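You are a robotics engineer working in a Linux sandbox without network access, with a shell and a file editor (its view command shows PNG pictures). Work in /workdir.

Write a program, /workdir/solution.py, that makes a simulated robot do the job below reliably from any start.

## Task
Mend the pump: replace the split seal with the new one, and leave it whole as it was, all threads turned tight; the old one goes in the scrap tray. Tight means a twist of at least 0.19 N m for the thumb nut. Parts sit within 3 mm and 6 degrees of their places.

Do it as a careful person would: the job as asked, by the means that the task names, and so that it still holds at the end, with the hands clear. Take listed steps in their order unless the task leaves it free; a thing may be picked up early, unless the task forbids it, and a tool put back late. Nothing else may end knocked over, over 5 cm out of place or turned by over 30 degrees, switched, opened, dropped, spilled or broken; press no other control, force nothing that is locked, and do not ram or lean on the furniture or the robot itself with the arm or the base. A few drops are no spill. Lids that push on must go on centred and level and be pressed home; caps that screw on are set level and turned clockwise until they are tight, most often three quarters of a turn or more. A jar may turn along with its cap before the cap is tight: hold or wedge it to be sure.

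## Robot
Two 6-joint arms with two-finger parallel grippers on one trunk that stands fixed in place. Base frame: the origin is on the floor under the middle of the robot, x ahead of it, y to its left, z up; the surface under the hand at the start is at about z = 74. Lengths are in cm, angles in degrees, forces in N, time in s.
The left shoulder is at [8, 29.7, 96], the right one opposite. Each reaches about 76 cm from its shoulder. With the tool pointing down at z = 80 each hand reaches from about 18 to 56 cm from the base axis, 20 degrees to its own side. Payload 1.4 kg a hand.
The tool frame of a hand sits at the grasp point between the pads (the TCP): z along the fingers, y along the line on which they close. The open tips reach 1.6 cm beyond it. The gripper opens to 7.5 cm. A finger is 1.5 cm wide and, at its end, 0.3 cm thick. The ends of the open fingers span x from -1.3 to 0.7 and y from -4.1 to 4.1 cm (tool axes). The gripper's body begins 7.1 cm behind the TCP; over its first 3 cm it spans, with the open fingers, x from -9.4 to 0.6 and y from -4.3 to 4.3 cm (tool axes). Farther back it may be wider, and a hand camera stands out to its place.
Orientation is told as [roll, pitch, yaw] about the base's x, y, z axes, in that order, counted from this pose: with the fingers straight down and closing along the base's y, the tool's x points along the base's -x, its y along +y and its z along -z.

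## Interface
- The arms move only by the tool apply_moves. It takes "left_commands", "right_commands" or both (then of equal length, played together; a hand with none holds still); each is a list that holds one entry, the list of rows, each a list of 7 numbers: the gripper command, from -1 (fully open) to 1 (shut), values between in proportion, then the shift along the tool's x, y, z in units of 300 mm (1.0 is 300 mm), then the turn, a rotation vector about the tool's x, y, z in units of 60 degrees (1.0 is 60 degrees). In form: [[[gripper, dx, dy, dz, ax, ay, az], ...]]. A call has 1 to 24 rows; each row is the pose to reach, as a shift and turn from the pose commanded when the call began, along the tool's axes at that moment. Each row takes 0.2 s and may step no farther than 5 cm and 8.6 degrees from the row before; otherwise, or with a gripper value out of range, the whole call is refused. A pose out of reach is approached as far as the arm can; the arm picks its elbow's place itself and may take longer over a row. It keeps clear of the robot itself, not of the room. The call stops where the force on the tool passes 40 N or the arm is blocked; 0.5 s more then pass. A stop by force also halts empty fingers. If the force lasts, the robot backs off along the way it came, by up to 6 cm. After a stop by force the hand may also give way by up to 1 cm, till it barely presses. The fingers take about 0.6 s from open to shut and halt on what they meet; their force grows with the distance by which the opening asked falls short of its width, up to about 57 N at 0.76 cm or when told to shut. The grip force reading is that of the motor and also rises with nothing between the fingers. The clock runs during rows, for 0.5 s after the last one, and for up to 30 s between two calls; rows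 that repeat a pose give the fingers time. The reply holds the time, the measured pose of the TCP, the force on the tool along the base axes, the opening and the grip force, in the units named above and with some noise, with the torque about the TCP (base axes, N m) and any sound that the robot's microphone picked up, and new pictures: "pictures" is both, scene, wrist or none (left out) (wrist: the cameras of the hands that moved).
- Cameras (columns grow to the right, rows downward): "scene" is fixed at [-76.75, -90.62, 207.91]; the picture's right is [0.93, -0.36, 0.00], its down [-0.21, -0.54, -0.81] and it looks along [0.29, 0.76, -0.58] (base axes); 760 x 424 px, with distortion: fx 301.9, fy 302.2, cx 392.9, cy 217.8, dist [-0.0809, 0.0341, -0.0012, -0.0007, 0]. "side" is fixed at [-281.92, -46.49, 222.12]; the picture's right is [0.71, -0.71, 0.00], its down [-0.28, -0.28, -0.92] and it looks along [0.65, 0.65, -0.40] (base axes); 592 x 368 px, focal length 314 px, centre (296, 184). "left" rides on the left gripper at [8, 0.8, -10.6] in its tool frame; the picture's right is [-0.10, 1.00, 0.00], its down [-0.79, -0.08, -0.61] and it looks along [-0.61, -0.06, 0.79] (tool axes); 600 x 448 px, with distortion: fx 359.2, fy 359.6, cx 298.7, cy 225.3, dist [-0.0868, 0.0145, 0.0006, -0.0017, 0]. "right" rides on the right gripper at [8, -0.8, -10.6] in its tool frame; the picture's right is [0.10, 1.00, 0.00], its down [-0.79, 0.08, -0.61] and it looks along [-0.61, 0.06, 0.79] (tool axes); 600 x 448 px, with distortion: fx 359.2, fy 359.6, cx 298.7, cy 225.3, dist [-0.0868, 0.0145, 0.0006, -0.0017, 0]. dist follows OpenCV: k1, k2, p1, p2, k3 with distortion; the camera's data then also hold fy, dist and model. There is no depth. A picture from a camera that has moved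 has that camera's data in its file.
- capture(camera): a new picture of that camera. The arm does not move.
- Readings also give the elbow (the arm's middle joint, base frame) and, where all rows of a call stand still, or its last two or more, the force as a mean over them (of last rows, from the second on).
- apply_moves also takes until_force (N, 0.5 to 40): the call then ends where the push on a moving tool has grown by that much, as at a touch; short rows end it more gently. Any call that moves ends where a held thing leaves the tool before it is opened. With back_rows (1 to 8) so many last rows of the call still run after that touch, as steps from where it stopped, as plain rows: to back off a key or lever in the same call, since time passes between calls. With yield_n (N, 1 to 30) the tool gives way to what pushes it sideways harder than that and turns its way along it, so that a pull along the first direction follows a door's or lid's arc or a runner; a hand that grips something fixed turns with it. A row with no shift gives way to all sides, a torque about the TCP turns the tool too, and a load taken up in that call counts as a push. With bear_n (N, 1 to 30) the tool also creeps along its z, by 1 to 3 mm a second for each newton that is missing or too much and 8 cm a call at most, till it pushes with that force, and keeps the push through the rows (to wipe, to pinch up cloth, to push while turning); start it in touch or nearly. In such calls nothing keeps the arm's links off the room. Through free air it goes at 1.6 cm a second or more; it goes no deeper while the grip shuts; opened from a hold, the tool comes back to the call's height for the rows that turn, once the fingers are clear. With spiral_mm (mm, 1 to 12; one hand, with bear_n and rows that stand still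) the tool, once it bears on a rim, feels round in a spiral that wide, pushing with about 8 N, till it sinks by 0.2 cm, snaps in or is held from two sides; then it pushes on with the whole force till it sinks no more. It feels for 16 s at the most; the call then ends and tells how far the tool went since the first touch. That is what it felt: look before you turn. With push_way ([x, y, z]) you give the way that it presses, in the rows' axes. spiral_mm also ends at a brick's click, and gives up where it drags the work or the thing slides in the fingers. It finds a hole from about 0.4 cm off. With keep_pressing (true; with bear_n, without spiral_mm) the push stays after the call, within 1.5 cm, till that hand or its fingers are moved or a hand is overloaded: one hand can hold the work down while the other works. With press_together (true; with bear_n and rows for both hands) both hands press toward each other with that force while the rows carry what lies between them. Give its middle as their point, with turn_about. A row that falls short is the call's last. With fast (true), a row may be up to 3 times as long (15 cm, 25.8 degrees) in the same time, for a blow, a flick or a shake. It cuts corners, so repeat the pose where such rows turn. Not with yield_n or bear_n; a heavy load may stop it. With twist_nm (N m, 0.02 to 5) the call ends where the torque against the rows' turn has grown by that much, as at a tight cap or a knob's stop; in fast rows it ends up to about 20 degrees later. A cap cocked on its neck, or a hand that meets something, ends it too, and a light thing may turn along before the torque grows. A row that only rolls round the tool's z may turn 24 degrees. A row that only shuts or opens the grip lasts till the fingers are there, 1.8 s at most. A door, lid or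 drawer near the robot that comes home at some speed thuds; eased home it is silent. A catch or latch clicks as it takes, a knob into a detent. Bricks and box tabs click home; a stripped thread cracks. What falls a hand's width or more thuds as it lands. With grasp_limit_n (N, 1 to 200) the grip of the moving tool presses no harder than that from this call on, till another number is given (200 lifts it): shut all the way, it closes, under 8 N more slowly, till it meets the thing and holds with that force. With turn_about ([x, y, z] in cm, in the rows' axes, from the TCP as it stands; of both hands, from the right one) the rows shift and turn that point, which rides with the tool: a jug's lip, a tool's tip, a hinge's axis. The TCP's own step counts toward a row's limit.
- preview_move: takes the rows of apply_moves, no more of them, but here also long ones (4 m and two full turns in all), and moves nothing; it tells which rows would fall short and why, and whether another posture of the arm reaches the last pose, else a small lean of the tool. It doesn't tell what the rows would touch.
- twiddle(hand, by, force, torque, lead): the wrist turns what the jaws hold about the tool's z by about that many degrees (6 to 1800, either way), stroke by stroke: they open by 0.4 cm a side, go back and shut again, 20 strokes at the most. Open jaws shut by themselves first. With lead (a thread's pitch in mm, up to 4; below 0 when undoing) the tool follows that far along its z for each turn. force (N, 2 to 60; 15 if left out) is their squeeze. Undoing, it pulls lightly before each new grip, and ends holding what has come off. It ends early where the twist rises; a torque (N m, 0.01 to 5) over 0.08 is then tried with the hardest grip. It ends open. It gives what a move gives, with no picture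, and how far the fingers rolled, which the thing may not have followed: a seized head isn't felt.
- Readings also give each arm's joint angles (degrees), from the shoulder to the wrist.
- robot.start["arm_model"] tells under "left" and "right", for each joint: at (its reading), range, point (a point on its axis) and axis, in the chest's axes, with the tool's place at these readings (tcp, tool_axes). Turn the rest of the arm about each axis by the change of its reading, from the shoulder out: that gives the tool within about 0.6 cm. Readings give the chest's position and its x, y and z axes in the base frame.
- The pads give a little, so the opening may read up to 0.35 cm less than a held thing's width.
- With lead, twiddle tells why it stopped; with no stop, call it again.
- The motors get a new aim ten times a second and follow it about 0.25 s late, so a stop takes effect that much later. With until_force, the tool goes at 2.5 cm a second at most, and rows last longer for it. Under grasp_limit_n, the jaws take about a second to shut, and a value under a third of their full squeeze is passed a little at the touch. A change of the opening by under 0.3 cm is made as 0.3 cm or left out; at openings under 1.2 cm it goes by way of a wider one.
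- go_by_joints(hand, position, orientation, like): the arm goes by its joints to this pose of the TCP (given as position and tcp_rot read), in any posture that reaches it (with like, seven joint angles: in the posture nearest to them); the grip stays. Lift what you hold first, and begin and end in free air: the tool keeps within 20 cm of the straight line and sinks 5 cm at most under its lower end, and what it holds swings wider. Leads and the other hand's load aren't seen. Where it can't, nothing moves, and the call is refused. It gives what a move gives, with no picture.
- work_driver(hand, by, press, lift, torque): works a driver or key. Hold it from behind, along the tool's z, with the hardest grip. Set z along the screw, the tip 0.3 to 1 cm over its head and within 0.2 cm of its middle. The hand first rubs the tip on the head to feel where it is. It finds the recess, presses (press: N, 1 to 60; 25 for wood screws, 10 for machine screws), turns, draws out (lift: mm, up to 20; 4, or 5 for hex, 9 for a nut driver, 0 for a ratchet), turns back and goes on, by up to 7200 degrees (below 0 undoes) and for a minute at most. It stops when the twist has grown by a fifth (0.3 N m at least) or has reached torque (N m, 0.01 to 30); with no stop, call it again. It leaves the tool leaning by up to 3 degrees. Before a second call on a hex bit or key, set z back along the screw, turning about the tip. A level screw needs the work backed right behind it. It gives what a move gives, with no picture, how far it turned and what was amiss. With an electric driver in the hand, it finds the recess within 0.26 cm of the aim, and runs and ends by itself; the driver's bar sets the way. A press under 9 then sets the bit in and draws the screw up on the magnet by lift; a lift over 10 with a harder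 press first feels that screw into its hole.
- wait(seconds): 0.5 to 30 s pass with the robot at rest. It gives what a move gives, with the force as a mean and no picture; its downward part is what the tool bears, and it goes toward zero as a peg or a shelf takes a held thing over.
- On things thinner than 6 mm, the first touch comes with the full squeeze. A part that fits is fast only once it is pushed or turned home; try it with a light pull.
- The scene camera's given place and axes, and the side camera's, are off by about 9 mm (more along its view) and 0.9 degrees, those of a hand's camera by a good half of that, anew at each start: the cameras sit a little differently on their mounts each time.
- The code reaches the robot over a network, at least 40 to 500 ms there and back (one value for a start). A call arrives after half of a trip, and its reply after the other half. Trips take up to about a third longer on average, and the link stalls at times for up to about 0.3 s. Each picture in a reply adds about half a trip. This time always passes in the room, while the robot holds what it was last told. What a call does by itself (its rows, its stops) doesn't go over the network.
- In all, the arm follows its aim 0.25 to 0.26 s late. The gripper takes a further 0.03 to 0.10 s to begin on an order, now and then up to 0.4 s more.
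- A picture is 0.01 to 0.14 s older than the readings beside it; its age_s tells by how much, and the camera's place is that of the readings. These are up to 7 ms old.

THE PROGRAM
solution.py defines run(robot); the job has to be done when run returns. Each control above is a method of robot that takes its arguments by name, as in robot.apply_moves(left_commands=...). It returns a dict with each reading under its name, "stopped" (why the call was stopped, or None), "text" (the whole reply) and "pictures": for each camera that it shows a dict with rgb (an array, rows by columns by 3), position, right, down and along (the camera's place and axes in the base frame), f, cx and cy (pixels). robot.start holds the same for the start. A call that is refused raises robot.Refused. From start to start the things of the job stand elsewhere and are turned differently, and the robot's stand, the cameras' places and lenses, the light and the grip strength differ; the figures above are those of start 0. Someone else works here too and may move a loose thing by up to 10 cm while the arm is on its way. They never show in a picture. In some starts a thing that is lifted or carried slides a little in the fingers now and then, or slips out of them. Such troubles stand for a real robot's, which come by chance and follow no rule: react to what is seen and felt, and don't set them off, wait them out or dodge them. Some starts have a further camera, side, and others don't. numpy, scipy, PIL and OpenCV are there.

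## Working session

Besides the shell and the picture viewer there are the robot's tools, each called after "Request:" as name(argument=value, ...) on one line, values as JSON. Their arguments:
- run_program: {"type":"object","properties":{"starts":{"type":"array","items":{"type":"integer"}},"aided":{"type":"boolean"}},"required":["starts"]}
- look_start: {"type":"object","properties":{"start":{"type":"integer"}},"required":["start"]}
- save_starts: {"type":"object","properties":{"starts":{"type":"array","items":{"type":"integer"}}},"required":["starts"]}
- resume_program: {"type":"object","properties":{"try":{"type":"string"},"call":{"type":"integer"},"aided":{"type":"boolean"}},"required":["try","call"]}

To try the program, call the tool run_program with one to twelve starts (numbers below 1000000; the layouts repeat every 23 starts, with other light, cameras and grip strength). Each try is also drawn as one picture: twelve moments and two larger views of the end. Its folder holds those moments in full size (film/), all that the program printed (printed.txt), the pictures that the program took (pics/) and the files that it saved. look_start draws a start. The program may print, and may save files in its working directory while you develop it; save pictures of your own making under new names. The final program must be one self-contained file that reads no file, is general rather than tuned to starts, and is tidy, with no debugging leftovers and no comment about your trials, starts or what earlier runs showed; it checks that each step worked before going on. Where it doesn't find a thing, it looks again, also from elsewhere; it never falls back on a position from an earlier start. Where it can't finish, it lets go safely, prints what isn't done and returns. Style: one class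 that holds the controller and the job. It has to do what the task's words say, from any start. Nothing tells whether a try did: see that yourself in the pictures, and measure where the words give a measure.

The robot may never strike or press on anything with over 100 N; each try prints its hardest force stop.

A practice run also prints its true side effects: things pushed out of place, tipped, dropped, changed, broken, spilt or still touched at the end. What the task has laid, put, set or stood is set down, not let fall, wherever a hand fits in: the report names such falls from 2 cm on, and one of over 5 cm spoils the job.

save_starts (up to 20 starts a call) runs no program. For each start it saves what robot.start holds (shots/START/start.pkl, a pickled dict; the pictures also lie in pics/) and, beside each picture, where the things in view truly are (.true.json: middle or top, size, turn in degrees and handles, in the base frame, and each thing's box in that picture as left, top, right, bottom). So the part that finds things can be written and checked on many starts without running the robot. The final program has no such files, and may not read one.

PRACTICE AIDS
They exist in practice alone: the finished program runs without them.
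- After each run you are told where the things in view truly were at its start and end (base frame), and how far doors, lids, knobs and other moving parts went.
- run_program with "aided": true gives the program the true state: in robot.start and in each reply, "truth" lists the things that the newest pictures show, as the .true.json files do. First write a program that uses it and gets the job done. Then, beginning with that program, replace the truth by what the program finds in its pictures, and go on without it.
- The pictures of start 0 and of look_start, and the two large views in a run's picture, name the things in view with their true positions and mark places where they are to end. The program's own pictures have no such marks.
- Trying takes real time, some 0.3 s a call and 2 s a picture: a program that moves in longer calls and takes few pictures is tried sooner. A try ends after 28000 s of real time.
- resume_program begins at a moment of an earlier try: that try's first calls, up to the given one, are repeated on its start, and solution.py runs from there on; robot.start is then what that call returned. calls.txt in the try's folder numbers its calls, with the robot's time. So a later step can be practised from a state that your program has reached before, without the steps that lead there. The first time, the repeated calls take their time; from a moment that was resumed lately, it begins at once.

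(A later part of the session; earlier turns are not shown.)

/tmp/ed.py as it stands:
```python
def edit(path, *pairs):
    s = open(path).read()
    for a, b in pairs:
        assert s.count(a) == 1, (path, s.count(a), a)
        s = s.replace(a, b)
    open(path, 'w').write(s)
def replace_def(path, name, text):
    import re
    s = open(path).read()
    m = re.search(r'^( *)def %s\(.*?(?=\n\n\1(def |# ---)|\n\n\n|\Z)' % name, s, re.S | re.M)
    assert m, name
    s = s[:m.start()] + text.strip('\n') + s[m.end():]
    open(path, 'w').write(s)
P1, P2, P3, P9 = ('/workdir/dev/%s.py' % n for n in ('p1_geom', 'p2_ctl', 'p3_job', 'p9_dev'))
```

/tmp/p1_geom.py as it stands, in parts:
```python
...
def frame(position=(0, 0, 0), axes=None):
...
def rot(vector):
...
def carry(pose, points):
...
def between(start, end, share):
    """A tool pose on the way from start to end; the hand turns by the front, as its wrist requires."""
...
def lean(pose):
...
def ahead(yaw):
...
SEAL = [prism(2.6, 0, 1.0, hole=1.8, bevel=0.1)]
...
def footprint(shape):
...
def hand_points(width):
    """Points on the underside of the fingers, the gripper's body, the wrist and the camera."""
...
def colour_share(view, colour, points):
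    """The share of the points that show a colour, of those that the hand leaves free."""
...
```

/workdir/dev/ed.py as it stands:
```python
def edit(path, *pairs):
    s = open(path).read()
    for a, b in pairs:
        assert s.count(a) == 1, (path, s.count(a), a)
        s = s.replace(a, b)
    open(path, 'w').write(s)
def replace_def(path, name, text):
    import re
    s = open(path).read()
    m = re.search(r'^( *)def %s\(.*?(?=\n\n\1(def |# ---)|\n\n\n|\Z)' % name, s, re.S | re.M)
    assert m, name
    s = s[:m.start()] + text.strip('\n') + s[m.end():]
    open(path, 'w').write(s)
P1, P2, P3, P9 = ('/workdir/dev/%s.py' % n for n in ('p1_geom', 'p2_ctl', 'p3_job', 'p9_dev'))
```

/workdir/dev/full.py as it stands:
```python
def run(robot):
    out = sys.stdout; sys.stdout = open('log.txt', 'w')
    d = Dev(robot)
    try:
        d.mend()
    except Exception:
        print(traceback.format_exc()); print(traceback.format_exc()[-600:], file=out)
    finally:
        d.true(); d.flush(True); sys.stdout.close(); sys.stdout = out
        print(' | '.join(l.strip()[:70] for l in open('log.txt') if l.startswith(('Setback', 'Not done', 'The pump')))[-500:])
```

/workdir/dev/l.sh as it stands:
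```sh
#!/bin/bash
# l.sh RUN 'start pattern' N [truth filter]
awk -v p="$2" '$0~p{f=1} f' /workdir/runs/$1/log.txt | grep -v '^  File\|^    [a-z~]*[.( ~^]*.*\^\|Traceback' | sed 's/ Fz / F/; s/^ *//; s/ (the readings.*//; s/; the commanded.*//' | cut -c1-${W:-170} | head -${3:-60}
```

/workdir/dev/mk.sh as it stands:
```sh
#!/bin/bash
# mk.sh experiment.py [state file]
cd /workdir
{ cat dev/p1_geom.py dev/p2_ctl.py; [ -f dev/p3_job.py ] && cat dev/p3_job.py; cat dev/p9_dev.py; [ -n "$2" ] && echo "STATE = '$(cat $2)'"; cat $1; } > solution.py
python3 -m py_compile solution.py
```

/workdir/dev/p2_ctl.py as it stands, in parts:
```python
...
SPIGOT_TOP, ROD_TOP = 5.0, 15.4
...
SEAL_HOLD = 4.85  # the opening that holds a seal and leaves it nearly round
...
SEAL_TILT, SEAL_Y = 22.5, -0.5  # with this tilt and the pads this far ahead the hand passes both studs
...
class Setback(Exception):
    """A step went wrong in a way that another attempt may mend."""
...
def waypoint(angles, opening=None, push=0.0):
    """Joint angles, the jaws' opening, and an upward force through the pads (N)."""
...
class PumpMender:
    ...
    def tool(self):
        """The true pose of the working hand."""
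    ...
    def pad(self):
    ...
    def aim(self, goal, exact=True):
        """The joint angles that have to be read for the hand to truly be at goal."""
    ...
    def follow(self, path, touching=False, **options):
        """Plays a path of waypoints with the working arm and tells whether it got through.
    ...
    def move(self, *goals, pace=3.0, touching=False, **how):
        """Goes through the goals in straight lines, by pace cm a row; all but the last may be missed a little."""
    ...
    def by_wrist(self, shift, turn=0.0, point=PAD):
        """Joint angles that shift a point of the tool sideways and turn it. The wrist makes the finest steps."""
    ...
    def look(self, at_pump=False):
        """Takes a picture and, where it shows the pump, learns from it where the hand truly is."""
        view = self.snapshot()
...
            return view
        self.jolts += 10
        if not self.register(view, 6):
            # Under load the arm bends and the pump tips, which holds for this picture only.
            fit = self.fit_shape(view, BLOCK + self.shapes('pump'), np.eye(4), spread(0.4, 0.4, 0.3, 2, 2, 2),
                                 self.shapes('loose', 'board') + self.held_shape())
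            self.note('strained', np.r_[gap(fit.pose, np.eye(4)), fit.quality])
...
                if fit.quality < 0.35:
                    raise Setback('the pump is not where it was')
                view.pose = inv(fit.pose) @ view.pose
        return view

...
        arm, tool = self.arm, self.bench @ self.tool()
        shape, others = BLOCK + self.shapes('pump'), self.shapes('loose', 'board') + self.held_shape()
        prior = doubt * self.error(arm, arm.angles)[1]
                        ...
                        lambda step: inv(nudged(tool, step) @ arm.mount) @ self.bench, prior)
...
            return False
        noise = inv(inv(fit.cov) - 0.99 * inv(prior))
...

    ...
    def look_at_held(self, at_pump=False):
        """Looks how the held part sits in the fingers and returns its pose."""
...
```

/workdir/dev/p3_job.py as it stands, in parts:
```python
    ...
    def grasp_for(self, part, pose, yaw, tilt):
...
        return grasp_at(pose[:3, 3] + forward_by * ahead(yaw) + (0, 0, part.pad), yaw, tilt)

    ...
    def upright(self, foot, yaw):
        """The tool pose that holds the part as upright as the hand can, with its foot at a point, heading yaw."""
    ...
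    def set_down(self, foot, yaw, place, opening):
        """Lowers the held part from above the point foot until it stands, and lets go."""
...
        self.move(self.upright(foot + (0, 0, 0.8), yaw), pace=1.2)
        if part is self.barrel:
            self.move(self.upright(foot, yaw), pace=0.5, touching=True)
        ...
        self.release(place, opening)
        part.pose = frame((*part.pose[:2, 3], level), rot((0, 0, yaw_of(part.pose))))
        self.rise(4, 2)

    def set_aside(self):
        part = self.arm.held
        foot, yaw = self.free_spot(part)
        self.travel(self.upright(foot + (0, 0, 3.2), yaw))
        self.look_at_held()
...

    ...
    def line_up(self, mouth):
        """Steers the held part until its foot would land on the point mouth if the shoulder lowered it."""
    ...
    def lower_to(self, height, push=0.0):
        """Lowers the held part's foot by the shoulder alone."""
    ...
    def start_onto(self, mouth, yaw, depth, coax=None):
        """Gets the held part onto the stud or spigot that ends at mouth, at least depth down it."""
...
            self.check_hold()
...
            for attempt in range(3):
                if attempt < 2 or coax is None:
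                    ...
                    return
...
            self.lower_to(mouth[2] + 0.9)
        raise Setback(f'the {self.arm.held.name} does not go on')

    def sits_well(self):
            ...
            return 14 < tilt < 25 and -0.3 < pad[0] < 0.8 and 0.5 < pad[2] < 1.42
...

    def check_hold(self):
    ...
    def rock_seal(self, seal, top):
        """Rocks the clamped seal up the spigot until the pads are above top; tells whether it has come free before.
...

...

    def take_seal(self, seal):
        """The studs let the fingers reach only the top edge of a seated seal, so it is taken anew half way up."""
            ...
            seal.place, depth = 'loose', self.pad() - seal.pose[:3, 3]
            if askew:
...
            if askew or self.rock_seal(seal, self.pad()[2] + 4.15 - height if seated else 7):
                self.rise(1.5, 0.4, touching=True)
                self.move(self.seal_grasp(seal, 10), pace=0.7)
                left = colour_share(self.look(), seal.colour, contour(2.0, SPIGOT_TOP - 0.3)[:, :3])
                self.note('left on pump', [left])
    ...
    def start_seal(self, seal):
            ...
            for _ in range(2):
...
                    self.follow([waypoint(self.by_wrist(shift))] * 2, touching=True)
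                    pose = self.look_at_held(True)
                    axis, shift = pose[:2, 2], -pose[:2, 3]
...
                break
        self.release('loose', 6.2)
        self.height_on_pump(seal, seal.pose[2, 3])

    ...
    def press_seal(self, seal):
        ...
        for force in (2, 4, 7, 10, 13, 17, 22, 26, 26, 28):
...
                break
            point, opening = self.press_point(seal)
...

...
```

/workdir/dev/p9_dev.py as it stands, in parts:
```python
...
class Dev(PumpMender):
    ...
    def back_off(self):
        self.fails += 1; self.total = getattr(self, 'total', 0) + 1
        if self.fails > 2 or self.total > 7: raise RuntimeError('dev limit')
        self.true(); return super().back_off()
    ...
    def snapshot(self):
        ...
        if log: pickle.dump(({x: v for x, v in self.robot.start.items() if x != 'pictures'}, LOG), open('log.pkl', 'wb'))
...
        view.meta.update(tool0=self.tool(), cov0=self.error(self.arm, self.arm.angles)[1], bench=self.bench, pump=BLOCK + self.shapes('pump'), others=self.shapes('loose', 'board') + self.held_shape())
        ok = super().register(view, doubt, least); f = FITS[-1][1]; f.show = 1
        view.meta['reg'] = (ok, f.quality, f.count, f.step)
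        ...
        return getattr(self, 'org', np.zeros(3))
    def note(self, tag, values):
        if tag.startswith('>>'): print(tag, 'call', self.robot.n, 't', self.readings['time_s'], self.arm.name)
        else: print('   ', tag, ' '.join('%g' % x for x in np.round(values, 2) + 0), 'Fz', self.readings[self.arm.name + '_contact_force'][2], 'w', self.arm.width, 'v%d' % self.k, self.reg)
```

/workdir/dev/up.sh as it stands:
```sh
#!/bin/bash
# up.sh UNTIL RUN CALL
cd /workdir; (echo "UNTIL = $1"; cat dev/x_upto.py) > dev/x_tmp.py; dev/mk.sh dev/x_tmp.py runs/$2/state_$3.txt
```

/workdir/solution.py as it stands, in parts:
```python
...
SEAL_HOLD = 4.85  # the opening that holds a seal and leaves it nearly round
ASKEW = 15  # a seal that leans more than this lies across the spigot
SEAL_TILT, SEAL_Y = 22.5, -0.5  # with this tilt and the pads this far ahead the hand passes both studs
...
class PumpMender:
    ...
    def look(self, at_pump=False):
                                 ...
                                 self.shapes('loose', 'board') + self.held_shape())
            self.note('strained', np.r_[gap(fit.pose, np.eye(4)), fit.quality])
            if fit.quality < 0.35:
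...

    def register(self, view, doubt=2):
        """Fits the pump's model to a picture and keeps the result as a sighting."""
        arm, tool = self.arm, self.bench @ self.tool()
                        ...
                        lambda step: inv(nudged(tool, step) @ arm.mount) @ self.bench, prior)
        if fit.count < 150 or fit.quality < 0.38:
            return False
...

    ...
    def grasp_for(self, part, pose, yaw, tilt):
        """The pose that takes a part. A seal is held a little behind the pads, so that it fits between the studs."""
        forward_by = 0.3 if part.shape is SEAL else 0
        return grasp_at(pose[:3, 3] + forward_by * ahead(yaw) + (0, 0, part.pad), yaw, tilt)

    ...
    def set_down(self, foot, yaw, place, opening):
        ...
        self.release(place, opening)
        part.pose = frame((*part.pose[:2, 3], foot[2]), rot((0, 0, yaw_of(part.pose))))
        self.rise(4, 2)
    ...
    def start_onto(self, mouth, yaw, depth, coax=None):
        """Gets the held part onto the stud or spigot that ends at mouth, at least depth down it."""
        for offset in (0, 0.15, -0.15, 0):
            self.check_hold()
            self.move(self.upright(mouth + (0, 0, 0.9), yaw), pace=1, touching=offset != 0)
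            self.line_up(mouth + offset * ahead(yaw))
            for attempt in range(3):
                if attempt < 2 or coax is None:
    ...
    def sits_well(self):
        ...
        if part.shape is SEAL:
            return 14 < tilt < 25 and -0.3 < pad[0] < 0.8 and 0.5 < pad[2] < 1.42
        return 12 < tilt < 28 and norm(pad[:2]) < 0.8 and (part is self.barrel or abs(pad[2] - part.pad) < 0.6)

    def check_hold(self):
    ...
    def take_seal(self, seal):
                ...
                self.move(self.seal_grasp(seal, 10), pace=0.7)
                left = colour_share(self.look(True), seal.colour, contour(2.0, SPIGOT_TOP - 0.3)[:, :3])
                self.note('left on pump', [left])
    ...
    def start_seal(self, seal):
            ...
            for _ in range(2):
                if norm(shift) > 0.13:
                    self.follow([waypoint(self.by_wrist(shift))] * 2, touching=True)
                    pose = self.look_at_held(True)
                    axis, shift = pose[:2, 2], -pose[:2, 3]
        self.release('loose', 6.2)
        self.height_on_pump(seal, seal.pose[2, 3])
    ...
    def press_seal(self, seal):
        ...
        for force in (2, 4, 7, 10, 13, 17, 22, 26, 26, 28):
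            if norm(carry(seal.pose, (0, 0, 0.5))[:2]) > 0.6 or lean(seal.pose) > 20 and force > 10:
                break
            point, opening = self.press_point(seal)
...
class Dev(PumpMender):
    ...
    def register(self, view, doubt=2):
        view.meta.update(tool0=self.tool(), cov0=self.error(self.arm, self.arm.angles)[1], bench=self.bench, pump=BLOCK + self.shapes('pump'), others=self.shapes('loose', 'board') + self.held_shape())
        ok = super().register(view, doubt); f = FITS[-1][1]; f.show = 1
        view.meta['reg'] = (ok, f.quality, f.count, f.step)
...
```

```bash
cd /workdir && for p in p1_geom p2_ctl p3_job; do cp dev/$p.py dev/${p%%_*}_v8.py; done; python3 - <<'E'
exec(open('/workdir/dev/ed.py').read())
edit(P2,
('''        view = self.snapshot()
        if self.register(view) or not at_pump:
            return view
''','''        view = self.snapshot()
        if self.register(view, least=60 if at_pump else 150) or not at_pump:
            return view
'''),
('''            if fit.quality < 0.35:
                raise Setback('the pump is not where it was')
            view.pose = inv(fit.pose) @ view.pose
''','''            if fit.count >= 150:
                if fit.quality < 0.35:
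                    raise Setback('the pump is not where it was')
                view.pose = inv(fit.pose) @ view.pose
'''),
('''    def register(self, view, doubt=2):
        """Fits the pump's model to a picture and keeps the result as a sighting."""''',
'''    def register(self, view, doubt=2, least=150):
        """Fits the pump's model to a picture and, if at least that many edge points show, keeps it as a sighting."""'''),
('if fit.count < 150 or fit.quality < 0.38:','if fit.count < least or fit.quality < 0.38:'),
("ASKEW = 15  # a seal that leans more than this lies across the spigot","ASKEW = 18  # a seal that leans more than this lies across the spigot and cannot be pressed level"))
edit('/workdir/dev/p9_dev.py',('def register(self, view, doubt=2):','def register(self, view, doubt=2, least=150):'),('super().register(view, doubt)','super().register(view, doubt, least)'))
edit(P3,
('''        """The pose that takes a part. A seal is held a little behind the pads, so that it fits between the studs."""
        forward_by = 0.3 if part.shape is SEAL else 0
''','''        """The pose that takes a part: a seal so that it fits between the studs, the yoke so that it hides little."""
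        forward_by = 0.3 if part.shape is SEAL else -0.5 if part is self.yoke else 0
'''),
('''        return 12 < tilt < 28 and norm(pad[:2]) < 0.8 and (part is self.barrel or abs(pad[2] - part.pad) < 0.6)
''','''        centred = norm(pad[:2]) < (1.3 if part is self.yoke else 0.8)
        return 12 < tilt < 28 and centred and (part is self.barrel or abs(pad[2] - part.pad) < 0.6)
'''),
('''        part = self.arm.held
        self.move(self.upright(foot + (0, 0, 0.8), yaw), pace=1.2)
''','''        part, level = self.arm.held, foot[2]
        points = np.vstack([hand_points(self.arm.width), carry(self.arm.grip, footprint(part.shape))])
        foot = foot + (0, 0, max(0, level - 0.1 - carry(self.upright(foot, yaw), points)[:, 2].min()))
        self.move(self.upright(foot + (0, 0, 0.8), yaw), pace=1.2)
'''),
('part.pose = frame((*part.pose[:2, 3], foot[2]),','part.pose = frame((*part.pose[:2, 3], level),'),
('''        for offset in (0, 0.15, -0.15, 0):
            self.check_hold()
            self.move(self.upright(mouth + (0, 0, 0.9), yaw), pace=1, touching=offset != 0)
            self.line_up(mouth + offset * ahead(yaw))
''','''        allowance = np.zeros(3)
        for count, offset in enumerate((0, 0, 0.15, -0.15, 0)):
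            self.check_hold()
            self.move(self.upright(mouth + (0, 0, 0.9), yaw), pace=1, touching=count > 0)
            target = mouth + offset * ahead(yaw)
            self.line_up(target + allowance)
'''),
('''                    return
            self.lower_to(mouth[2] + 0.9)
''','''                    return
            allowance[:2] += np.clip(0.7 * (target - pose[:3, 3])[:2], -0.12, 0.12)
            self.lower_to(mouth[2] + 0.9)
'''),
('''                if norm(shift) > 0.13:
                    self.follow([waypoint(self.by_wrist(shift))] * 2, touching=True)
                    pose = self.look_at_held(True)
                    axis, shift = pose[:2, 2], -pose[:2, 3]
''','''                if norm(shift) > 0.13 and pose[2, 3] > SPIGOT_TOP - 0.13:
                    self.follow([waypoint(self.by_wrist(shift))] * 2, touching=True)
                    pose = self.look_at_held(True)
                    axis, shift = pose[:2, 2], -pose[:2, 3]
            if pose[2, 3] < SPIGOT_TOP - 0.13:
                break
'''),
('''            if norm(carry(seal.pose, (0, 0, 0.5))[:2]) > 0.6 or lean(seal.pose) > 20 and force > 10:
''','''            if norm(carry(seal.pose, (0, 0, 0.5))[:2]) > 0.6 or lean(seal.pose) > ASKEW:
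'''),
('''                left = colour_share(self.look(True), seal.colour''','''                left = colour_share(self.look(), seal.colour'''),
('''            if askew or self.rock_seal(''','''            if askew:
                self.level_seal(seal)
            if askew or self.rock_seal('''),
('''    def take_seal(self, seal):''','''    def level_seal(self, seal):
        """Turns a clamped seal that lies askew about its higher side, so that it does not jam on the spigot."""
        axis = np.cross(seal.pose[:3, 2], (0, 0, 1))
        axis /= norm(axis)
        hinge = carry(seal.pose, (0, 0, 0.5)) + 1.8 * np.cross(axis, (0, 0, 1))
        turned = frame(hinge, rot(axis * (7, 14, 0))) @ frame(-hinge) @ self.tool()
        self.follow([waypoint(self.aim(between(self.tool(), turned, k / 5), False)) for k in range(1, 6)], True)

    def take_seal(self, seal):'''))
E
grep -n "def lean" -A3 dev/p1_geom.py; ls runs/046_start11/state_* runs/045_start13/state_*| tr '\n' ' '; grep -n '^>>' runs/045_start13/log.txt | tr '\n' ';'; cat dev/x_upto.py
```

```text
78:def lean(pose):
79-    return np.degrees(np.arccos(min(pose[2, 2], 1)))
80-
81-
runs/045_start13/state_100.txt runs/045_start13/state_107.txt runs/045_start13/state_11.txt runs/045_start13/state_117.txt runs/045_start13/state_126.txt runs/045_start13/state_158.txt runs/045_start13/state_165.txt runs/045_start13/state_174.txt runs/045_start13/state_192.txt runs/045_start13/state_223.txt runs/045_start13/state_232.txt runs/045_start13/state_250.txt runs/045_start13/state_259.txt runs/045_start13/state_276.txt runs/045_start13/state_3.txt runs/045_start13/state_306.txt runs/045_start13/state_317.txt runs/045_start13/state_332.txt runs/045_start13/state_357.txt runs/045_start13/state_370.txt runs/045_start13/state_387.txt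 runs/045_start13/state_412.txt runs/045_start13/state_42.txt runs/045_start13/state_443.txt runs/045_start13/state_472.txt runs/045_start13/state_480.txt runs/045_start13/state_488.txt runs/045_start13/state_49.txt runs/045_start13/state_504.txt runs/045_start13/state_7.txt runs/045_start13/state_82.txt runs/045_start13/state_90.txt runs/046_start11/state_221.txt runs/046_start11/state_265.txt runs/046_start11/state_310.txt runs/046_start11/state_318.txt runs/046_start11/state_325.txt runs/046_start11/state_337.txt runs/046_start11/state_369.txt runs/046_start11/state_410.txt runs/046_start11/state_417.txt runs/046_start11/state_430.txt runs/046_start11/state_454.txt 4:>> new seal: None -> board call 3 t 3.7 left;8:>> scrap tray: None -> board call 7 t 13.2 left;12:>> left nut: pump -> board call 11 t 19.4 left;26:>> left nut: hand -> board call 42 t 106.1 left;30:>> right nut: pump -> board call 49 t 117.2 left;45:>> right nut: hand -> board call 82 t 211.0 left;49:>> yoke: pump -> board call 90 t 224.4 left;52:>> yoke: hand -> board call 100 t 236.9 left;56:>> cylinder: pump -> board call 107 t 246.0 left;59:>> cylinder: hand -> board call 117 t 261.0 left;63:>> old seal: pump -> board call 126 t 272.2 left;78:>> old seal: hand -> board call 158 t 312.5 left;83:>> new seal: board -> pump call 165 t 321.9 left;92:>> new seal: hand -> pump call 174 t 334.8 left;108:>> new seal: loose -> pump call 192 t 353.2 left;128:>> cylinder: board -> pump call 223 t 392.1 left;136:>> cylinder: hand -> pump call 232 t 403.5 left;152:>> yoke: board -> pump call 250 t 424.1 left;160:>> yoke: hand -> pump call 259 t 436.1 left;181:>> yoke: hand -> pump call 276 t 456.3 left;220:>> right nut: board -> pump call 306 t 490.3 left;230:>> right nut: hand -> pump call 317 t 503.3 left;246:>>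 right nut: loose -> pump call 332 t 519.5 left;260:>> left nut: board -> pump call 357 t 591.6 left;272:>> left nut: hand -> pump call 370 t 605.9 left;289:>> left nut: loose -> pump call 387 t 622.6 left;353:>> old seal: board -> tray call 488 t 818.2 left;366:>> old seal: hand -> tray call 504 t 839.4 right;def run(robot):
    out = sys.stdout; sys.stdout = open('log.txt', 'w')
    d = Dev(robot); d.until = UNTIL
    try:
        d.mend()
    except Exception:
        print(traceback.format_exc()); print(traceback.format_exc()[-400:], file=out)
    finally:
        d.true(); d.flush(True); sys.stdout.close(); sys.stdout = out
        print(' | '.join(l.strip()[:70] for l in open('log.txt') if l.startswith(('Setback', 'Not done', 'The pump')))[-500:])
```

```bash
cd /workdir && python3 - <<'E'
exec(open('/workdir/dev/ed.py').read())
replace_def(P3,'level_seal','''    def level_seal(self, seal):
        """Turns a clamped seal that lies askew about its higher side, so that it does not jam on the spigot."""
        side = np.clip(3 * seal.pose[0, 2], -1, 1)
        hinge = carry(seal.pose, (0, 0, 0.5)) - (1.8 * side, 0, 0)
        self.move(frame(hinge, rot((0, -14 * side, 0))) @ frame(-hinge) @ self.tool(), pace=0.5, touching=True)
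''')
E
grep -n "def level_seal" -A8 dev/p3_job.py; dev/up.sh 9 046_start11 221
```

```text
451:    def level_seal(self, seal):
452-        """Turns a clamped seal that lies askew about its higher side, so that it does not jam on the spigot."""
453-        side = np.clip(3 * seal.pose[0, 2], -1, 1)
454-        hinge = carry(seal.pose, (0, 0, 0.5)) - (1.8 * side, 0, 0)
455-        self.move(frame(hinge, rot((0, -14 * side, 0))) @ frame(-hinge) @ self.tool(), pace=0.5, touching=True)
456-
457-    def take_seal(self, seal):
458-        """The studs let the fingers reach only the top edge of a seated seal, so it is taken anew half way up."""
459-        if self.pad()[2] > 12 or norm(self.pad()[:2]) > 2.5:
```

Request:
resume_program(try="046_start11", call=221, aided=true)

```text
start 11: the program ran to its end; ended at 821 s after 176 calls; force stops 0; side effects: none; picture: runs/049_start11/film.png
truly, at the start (base frame, cm): new seal middle [58.4, 11.8, 75.3], turned 25.0 degrees; pump cylinder middle [49.0, 16.0, 82.2], turned -90.0 degrees; pump piston middle [49.0, 16.0, 85.0], turned -90.0 degrees; stroke spacer middle [49.0, 16.0, 82.2], turned -90.0 degrees; guide bush middle [49.0, 16.0, 86.0], turned -90.0 degrees; pump yoke middle [49.0, 16.0, 86.9], turned -90.0 degrees; thumb nut middle [49.0, 20.5, 88.2], turned -90.0 degrees; thumb nut middle [49.0, 11.5, 88.2], turned -90.0 degrees; split seal middle [49.0, 16.0, 78.5], turned -90.0 degrees; scrap tray top [58.0, -10.5, 75.2], turned -90.0 degrees; valve block middle [49.0, 16.0, 81.8], turned -90.0 degrees; service board middle [49.0, 16.0, 74.4], turned -90.0 degrees; orange cloth middle [44.4, -32.4, 76.5], its own corners [[53.0, -29.8, 74.5], [51.2, -36.8, 74.5], [47.8, -36.5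, 75.0], [38.3, -24.0, 74.5]], 26% lying open; scrap tray middle [58.0, -10.5, 76.2], turned -90.0 degrees; cloth tray middle [46.0, -32.5, 75.2], turned -90.0 degrees
truly, at the end (base frame, cm): new seal middle [47.7, 16.4, 78.5], turned -8.0 degrees; pump cylinder middle [40.8, 28.8, 78.0], turned -90.0 degrees; pump piston middle [40.8, 28.8, 81.0], turned -90.0 degrees; guide bush middle [40.7, 28.8, 81.8], turned -90.0 degrees; pump yoke middle [49.7, 33.1, 75.3], turned -90.0 degrees; split seal middle [39.0, 8.0, 75.3], turned -42.0 degrees; scrap tray top [58.0, -10.5, 75.2], turned -90.0 degrees; orange cloth middle [44.4, -32.4, 76.5], its own corners [[53.0, -29.8, 74.5], [51.2, -36.8, 74.5], [47.8, -36.5, 75.0], [38.3, -24.0, 74.5]], 26% lying open; cloth tray middle [46.0, -32.5, 75.2], turned -90.0 degrees; valve block middle [47.8, 16.4, 81.8], turned -85.0 degrees; service board middle [49.0, 16.0, 74.4], turned -90.0 degrees
truly, parts that move: pink mailer lid turns from 90 (shut) to 0 (open) degrees: -0 at the start, -0 to -0 on the way, -0 at the end; pink mailer tuck flap turns from 90 (shut) to 0 (open) degrees: -0 at the start, -0 to -0 on the way, -0 at the end
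Setback: the pump is not where it was. | Setback: the new seal is not seen on the pump. | The pump is mended, and the old seal lies in the scrap tray.
```

```bash
cd /workdir && W=130 dev/l.sh 049_start11 '>> new seal' 130 | grep -v '^truth\|^tips\|^sits\|^locate\|^pick\|^line'
```

```text
>> new seal: loose -> pump call 221 t 506.1 left
new seal -0.07 0.04 4.14 5.07 -12.57 1.01 0.34 F-1.0 w 6.97 v90 r0.54/386
on pump new seal -0.05 0.08 4.44 -9.68 -23.48 1.57 0.68 115 F-1.0 w 6.97 v90 r0.54/386
[call 231 stopped: stopped in row 9 (left hand): the held thing left the tool
v93 reg False q 0.11 n 384 step [-0.03  0.08 -0.03  0.02  0.04  1.62]
left on pump 0.1 F0.2 w 4.25 v93 X0.11/384
v94 reg False q 0.11 n 320 step [-0.06  0.09 -0.04  0.04  0.13  1.26]
v94 reg False q 0.32 n 284 step [ 1.   -0.35  0.12 -0.36 -0.53 -1.22]
strained -1.07 0.26 -0.14 0.72 0.32 1.12 0.29 F0.2 w 4.25 v94 X0.32/284
Setback: the pump is not where it was.
v95 reg True q 0.41 n 286 step [ 1.04 -0.39  0.07 -0.03  0.14 -1.52]
held 0.34 -0.1 17.29 14.62 -27.55 -85.77 0.58 F-2.1 w 4.25 v96 r0.40/290
>> new seal: hand -> pump call 237 t 534.3 left
held 0.49 -0.28 15.41 7.77 -8.65 -86.48 0.62 F-2.5 w 4.25 v97 r0.57/313
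held -0.13 -0.01 8.58 7.65 -7.98 -86.05 0.6 F0.2 w 4.25 v98 r0.59/279
held -0.37 0.15 5.7 7.7 -8.44 -84.59 0.6 F1.9 w 4.25 v99 r0.50/279
held -0.35 0.12 5.71 7.54 -9.14 -83.66 0.63 F1.8 w 4.22 v100 r0.49/275
held -0.05 -0.09 5.55 7.4 -9.41 -82.91 0.61 F0.5 w 4.25 v101 r0.40/271
held 0.11 -0.16 5.35 6.62 -9.21 -82.68 0.65 F0.0 w 4.25 v102 r0.54/264
held -0.06 -0.06 5.31 5.21 -7.84 -82.23 0.69 F-0.3 w 4.25 v103 r0.52/278
held 0.08 -0.1 5.3 4.96 -7.67 -81.86 0.66 F-1.0 w 4.25 v104 r0.51/266
held 0.11 -0.16 5.22 4.28 -7.38 -81.66 0.67 F0.3 w 4.25 v105 r0.48/264
held 0.08 -0.01 5.27 4.08 -6.76 -81.45 0.67 F0.3 w 4.25 v106 r0.49/281
held 0.03 -0.05 5.12 3.38 -6.37 -81.16 0.68 F0.5 w 4.25 v107 r0.46/281
held -0.06 0 5.04 2.94 -5.3 -80.44 0.73 F1.7 w 4.25 v108 r0.47/285
held -0.12 0 4.98 2.49 -4.92 -79.97 0.76 F2.5 w 4.25 v109 r0.48/285
new seal -0.06 -0.02 4.46 -12.7 -18.84 -1.51 0.51 F0.3 w 6.26 v110 r0.39/285
>> new seal: loose -> pump call 265 t 572.5 left
new seal -0.03 -0.01 4.17 -3.99 -9.64 0 0.34 F-1.0 w 7.04 v111 r0.51/320
on pump new seal -0.02 0.21 4.46 -13.04 -21.14 -1.7 0.67 121 F-1.0 w 7.04 v111 r0.51/320
[call 275 stopped: stopped in row 8 (left hand): the held thing left the tool
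left on pump 0.23 F-1.3 w 4.32 v114 r0.50/390
new seal 0.01 -0.04 4.11 1.47 -4.93 0 0.19 F1.2 w 7.0 v115 r0.50/381
on pump new seal -0.44 -0.24 4.09 14.8 -23.94 1.57 0.47 101 F1.2 w 7.0 v115 r0.50/381
Setback: the new seal is not seen on the pump.
>> new seal: None -> pump call 283 t 612.3 left
on pump new seal -0.12 -0.27 4.15 8.32 -25.54 -1.37 0.72 146 F1.5 w 7.51 v117 r0.58/709
>> new seal: loose -> pump call 285 t 616.7 left
new seal 0.06 0 4.26 1.26 -6.05 0 0.2 F0.0 w 7.0 v120 r0.53/365
on pump new seal -0.41 -0.19 4.54 10.67 -27.01 -1.77 0.66 103 F0.0 w 7.0 v120 r0.53/365
[call 298 stopped: stopped in row 5 (left hand): the held thing left the tool
left on pump 0 F-0.5 w 4.25 v123 r0.46/354
held -1.02 0.4 9.74 29.94 -12.85 -90.86 0.52 F-0.5 w 4.25 v124 r0.48/349
>> new seal: hand -> pump call 303 t 659.4 left
held -2.06 -14.03 3.03 11.31 2.23 26.47 0.72 F1.6 w 4.25 v125 r0.57/327
>> new seal: board -> pump call 310 t 674.3 left
held -2.18 -13.84 2.84 0.71 0.2 -64.21 0.83 F-1.6 w 4.86 v130 X0.54/96
>> new seal: hand -> pump call 319 t 691.6 left
held 0.52 0.14 15.74 0.35 0.04 -89.85 0.83 F1.9 w 4.86 v131 r0.56/319
held -0.28 0.32 8.33 -0.08 1.7 -90.02 0.72 F0.3 w 4.86 v132 r0.53/322
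held -0.19 0.39 5.75 0.54 1.07 -89.9 0.72 F1.9 w 4.86 v133 r0.45/270
held 0.01 -0.03 5.81 0.24 0.07 -89.72 0.68 F0.9 w 4.86 v134 r0.49/258
held 0.25 -0.11 5.8 0.8 -0.15 -89.86 0.68 F0.4 w 4.86 v135 r0.44/269
held 0.02 -0.03 5.16 0.32 0.74 -89.7 0.66 F0.8 w 4.86 v136 r0.52/240
held -0.05 -0.02 5.02 0.32 0.83 -89.69 0.65 F1.3 w 4.86 v137 r0.49/247
held -0.08 0 4.92 1.6 2.19 -89.65 0.67 F3.2 w 4.9 v138 r0.48/246
held -0.06 0.07 4.93 1.7 2.28 -89.62 0.66 F2.5 w 4.9 v139 r0.45/247
new seal -0.03 -0.1 4.92 2.32 -0.07 0 0.77 F-0.4 w 6.19 v140 r0.50/262
>> new seal: loose -> pump call 339 t 720.1 left
new seal -0.03 0.03 4.98 1.85 0.42 -0.03 0.76 F-2.2 w 4.11 v142 r0.47/298
new seal -0.03 0.04 4.81 2.65 -0.67 0.05 0.73 F-1.2 w 4.11 v144 r0.48/331
new seal -0.04 0.06 4.76 2.3 -0.04 0 0.75 F-1.4 w 4.11 v146 r0.52/308
new seal -0.06 0.03 4.55 0.27 -0.32 0 0.71 F-2.7 w 4.11 v148 r0.50/307
new seal -0.07 0.08 4.54 1.14 -0.12 0.01 0.71 F-1.7 w 4.11 v150 r0.48/321
new seal -0.05 0.05 4.14 -9.79 -0.12 0 0.72 F-2.3 w 4.11 v152 r0.50/316
new seal -0.06 0.14 3.55 5.53 0.07 0 0.63 F-1.3 w 3.81 v154 r0.42/305
new seal -0.06 0.12 3.28 -0.77 -0.31 0.02 0.69 F-1.6 w 4.11 v156 r0.47/332
The pump is mended, and the old seal lies in the scrap tray.
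```

```bash
cd /workdir && python3 - <<'E'
exec(open('/workdir/dev/ed.py').read())
s=open(P3).read()
a=s.index('    def level_seal'); b=s.index('    def take_seal')
open(P3,'w').write(s[:a]+s[b:])
edit(P3,('''            if askew:
                self.level_seal(seal)
''',''),
('''            return 14 < tilt < 25 and -0.3 < pad[0] < 0.8 and 0.5 < pad[2] < 1.42
''','''            return 14 < tilt < 25 and -0.3 < pad[0] < 0.8 and 0.5 < pad[2] < 1.42 and self.arm.width > 4.55
'''))
edit('/workdir/dev/p9_dev.py',('self.fails > 2 or self.total > 7','self.fails > 3 or self.total > 10'))
E
cat > dev/final.py <<'E'
import re, subprocess, sys
src = ''.join(open(f'/workdir/dev/{p}.py').read() for p in ('p1_geom', 'p2_ctl', 'p3_job'))
src = src.replace("    def note(self, tag, values):\n        pass\n\n", '')
src = ''.join(l for l in src.splitlines(True) if not l.lstrip().startswith('self.note('))
assert 'note(' not in src
out = sys.argv[1] if len(sys.argv) > 1 else '/workdir/solution.py'
open(out, 'w').write(src)
compile(src, out, 'exec')
print(len(src.splitlines()), 'lines; long:', [i + 1 for i, l in enumerate(src.splitlines()) if len(l) > 120])
for name in sorted(set(re.findall(r'def (\w+)', src)) | set(re.findall(r'^([A-Z_]+)\b', src, re.M))):
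    if len(re.findall(r'\b' + name + r'\b', src)) < 2: print('unused', name)
E
python3 dev/final.py /tmp/final_check.py; dev/mk.sh dev/full.py
```

```text
1640 lines; long: []
unused __init__
```

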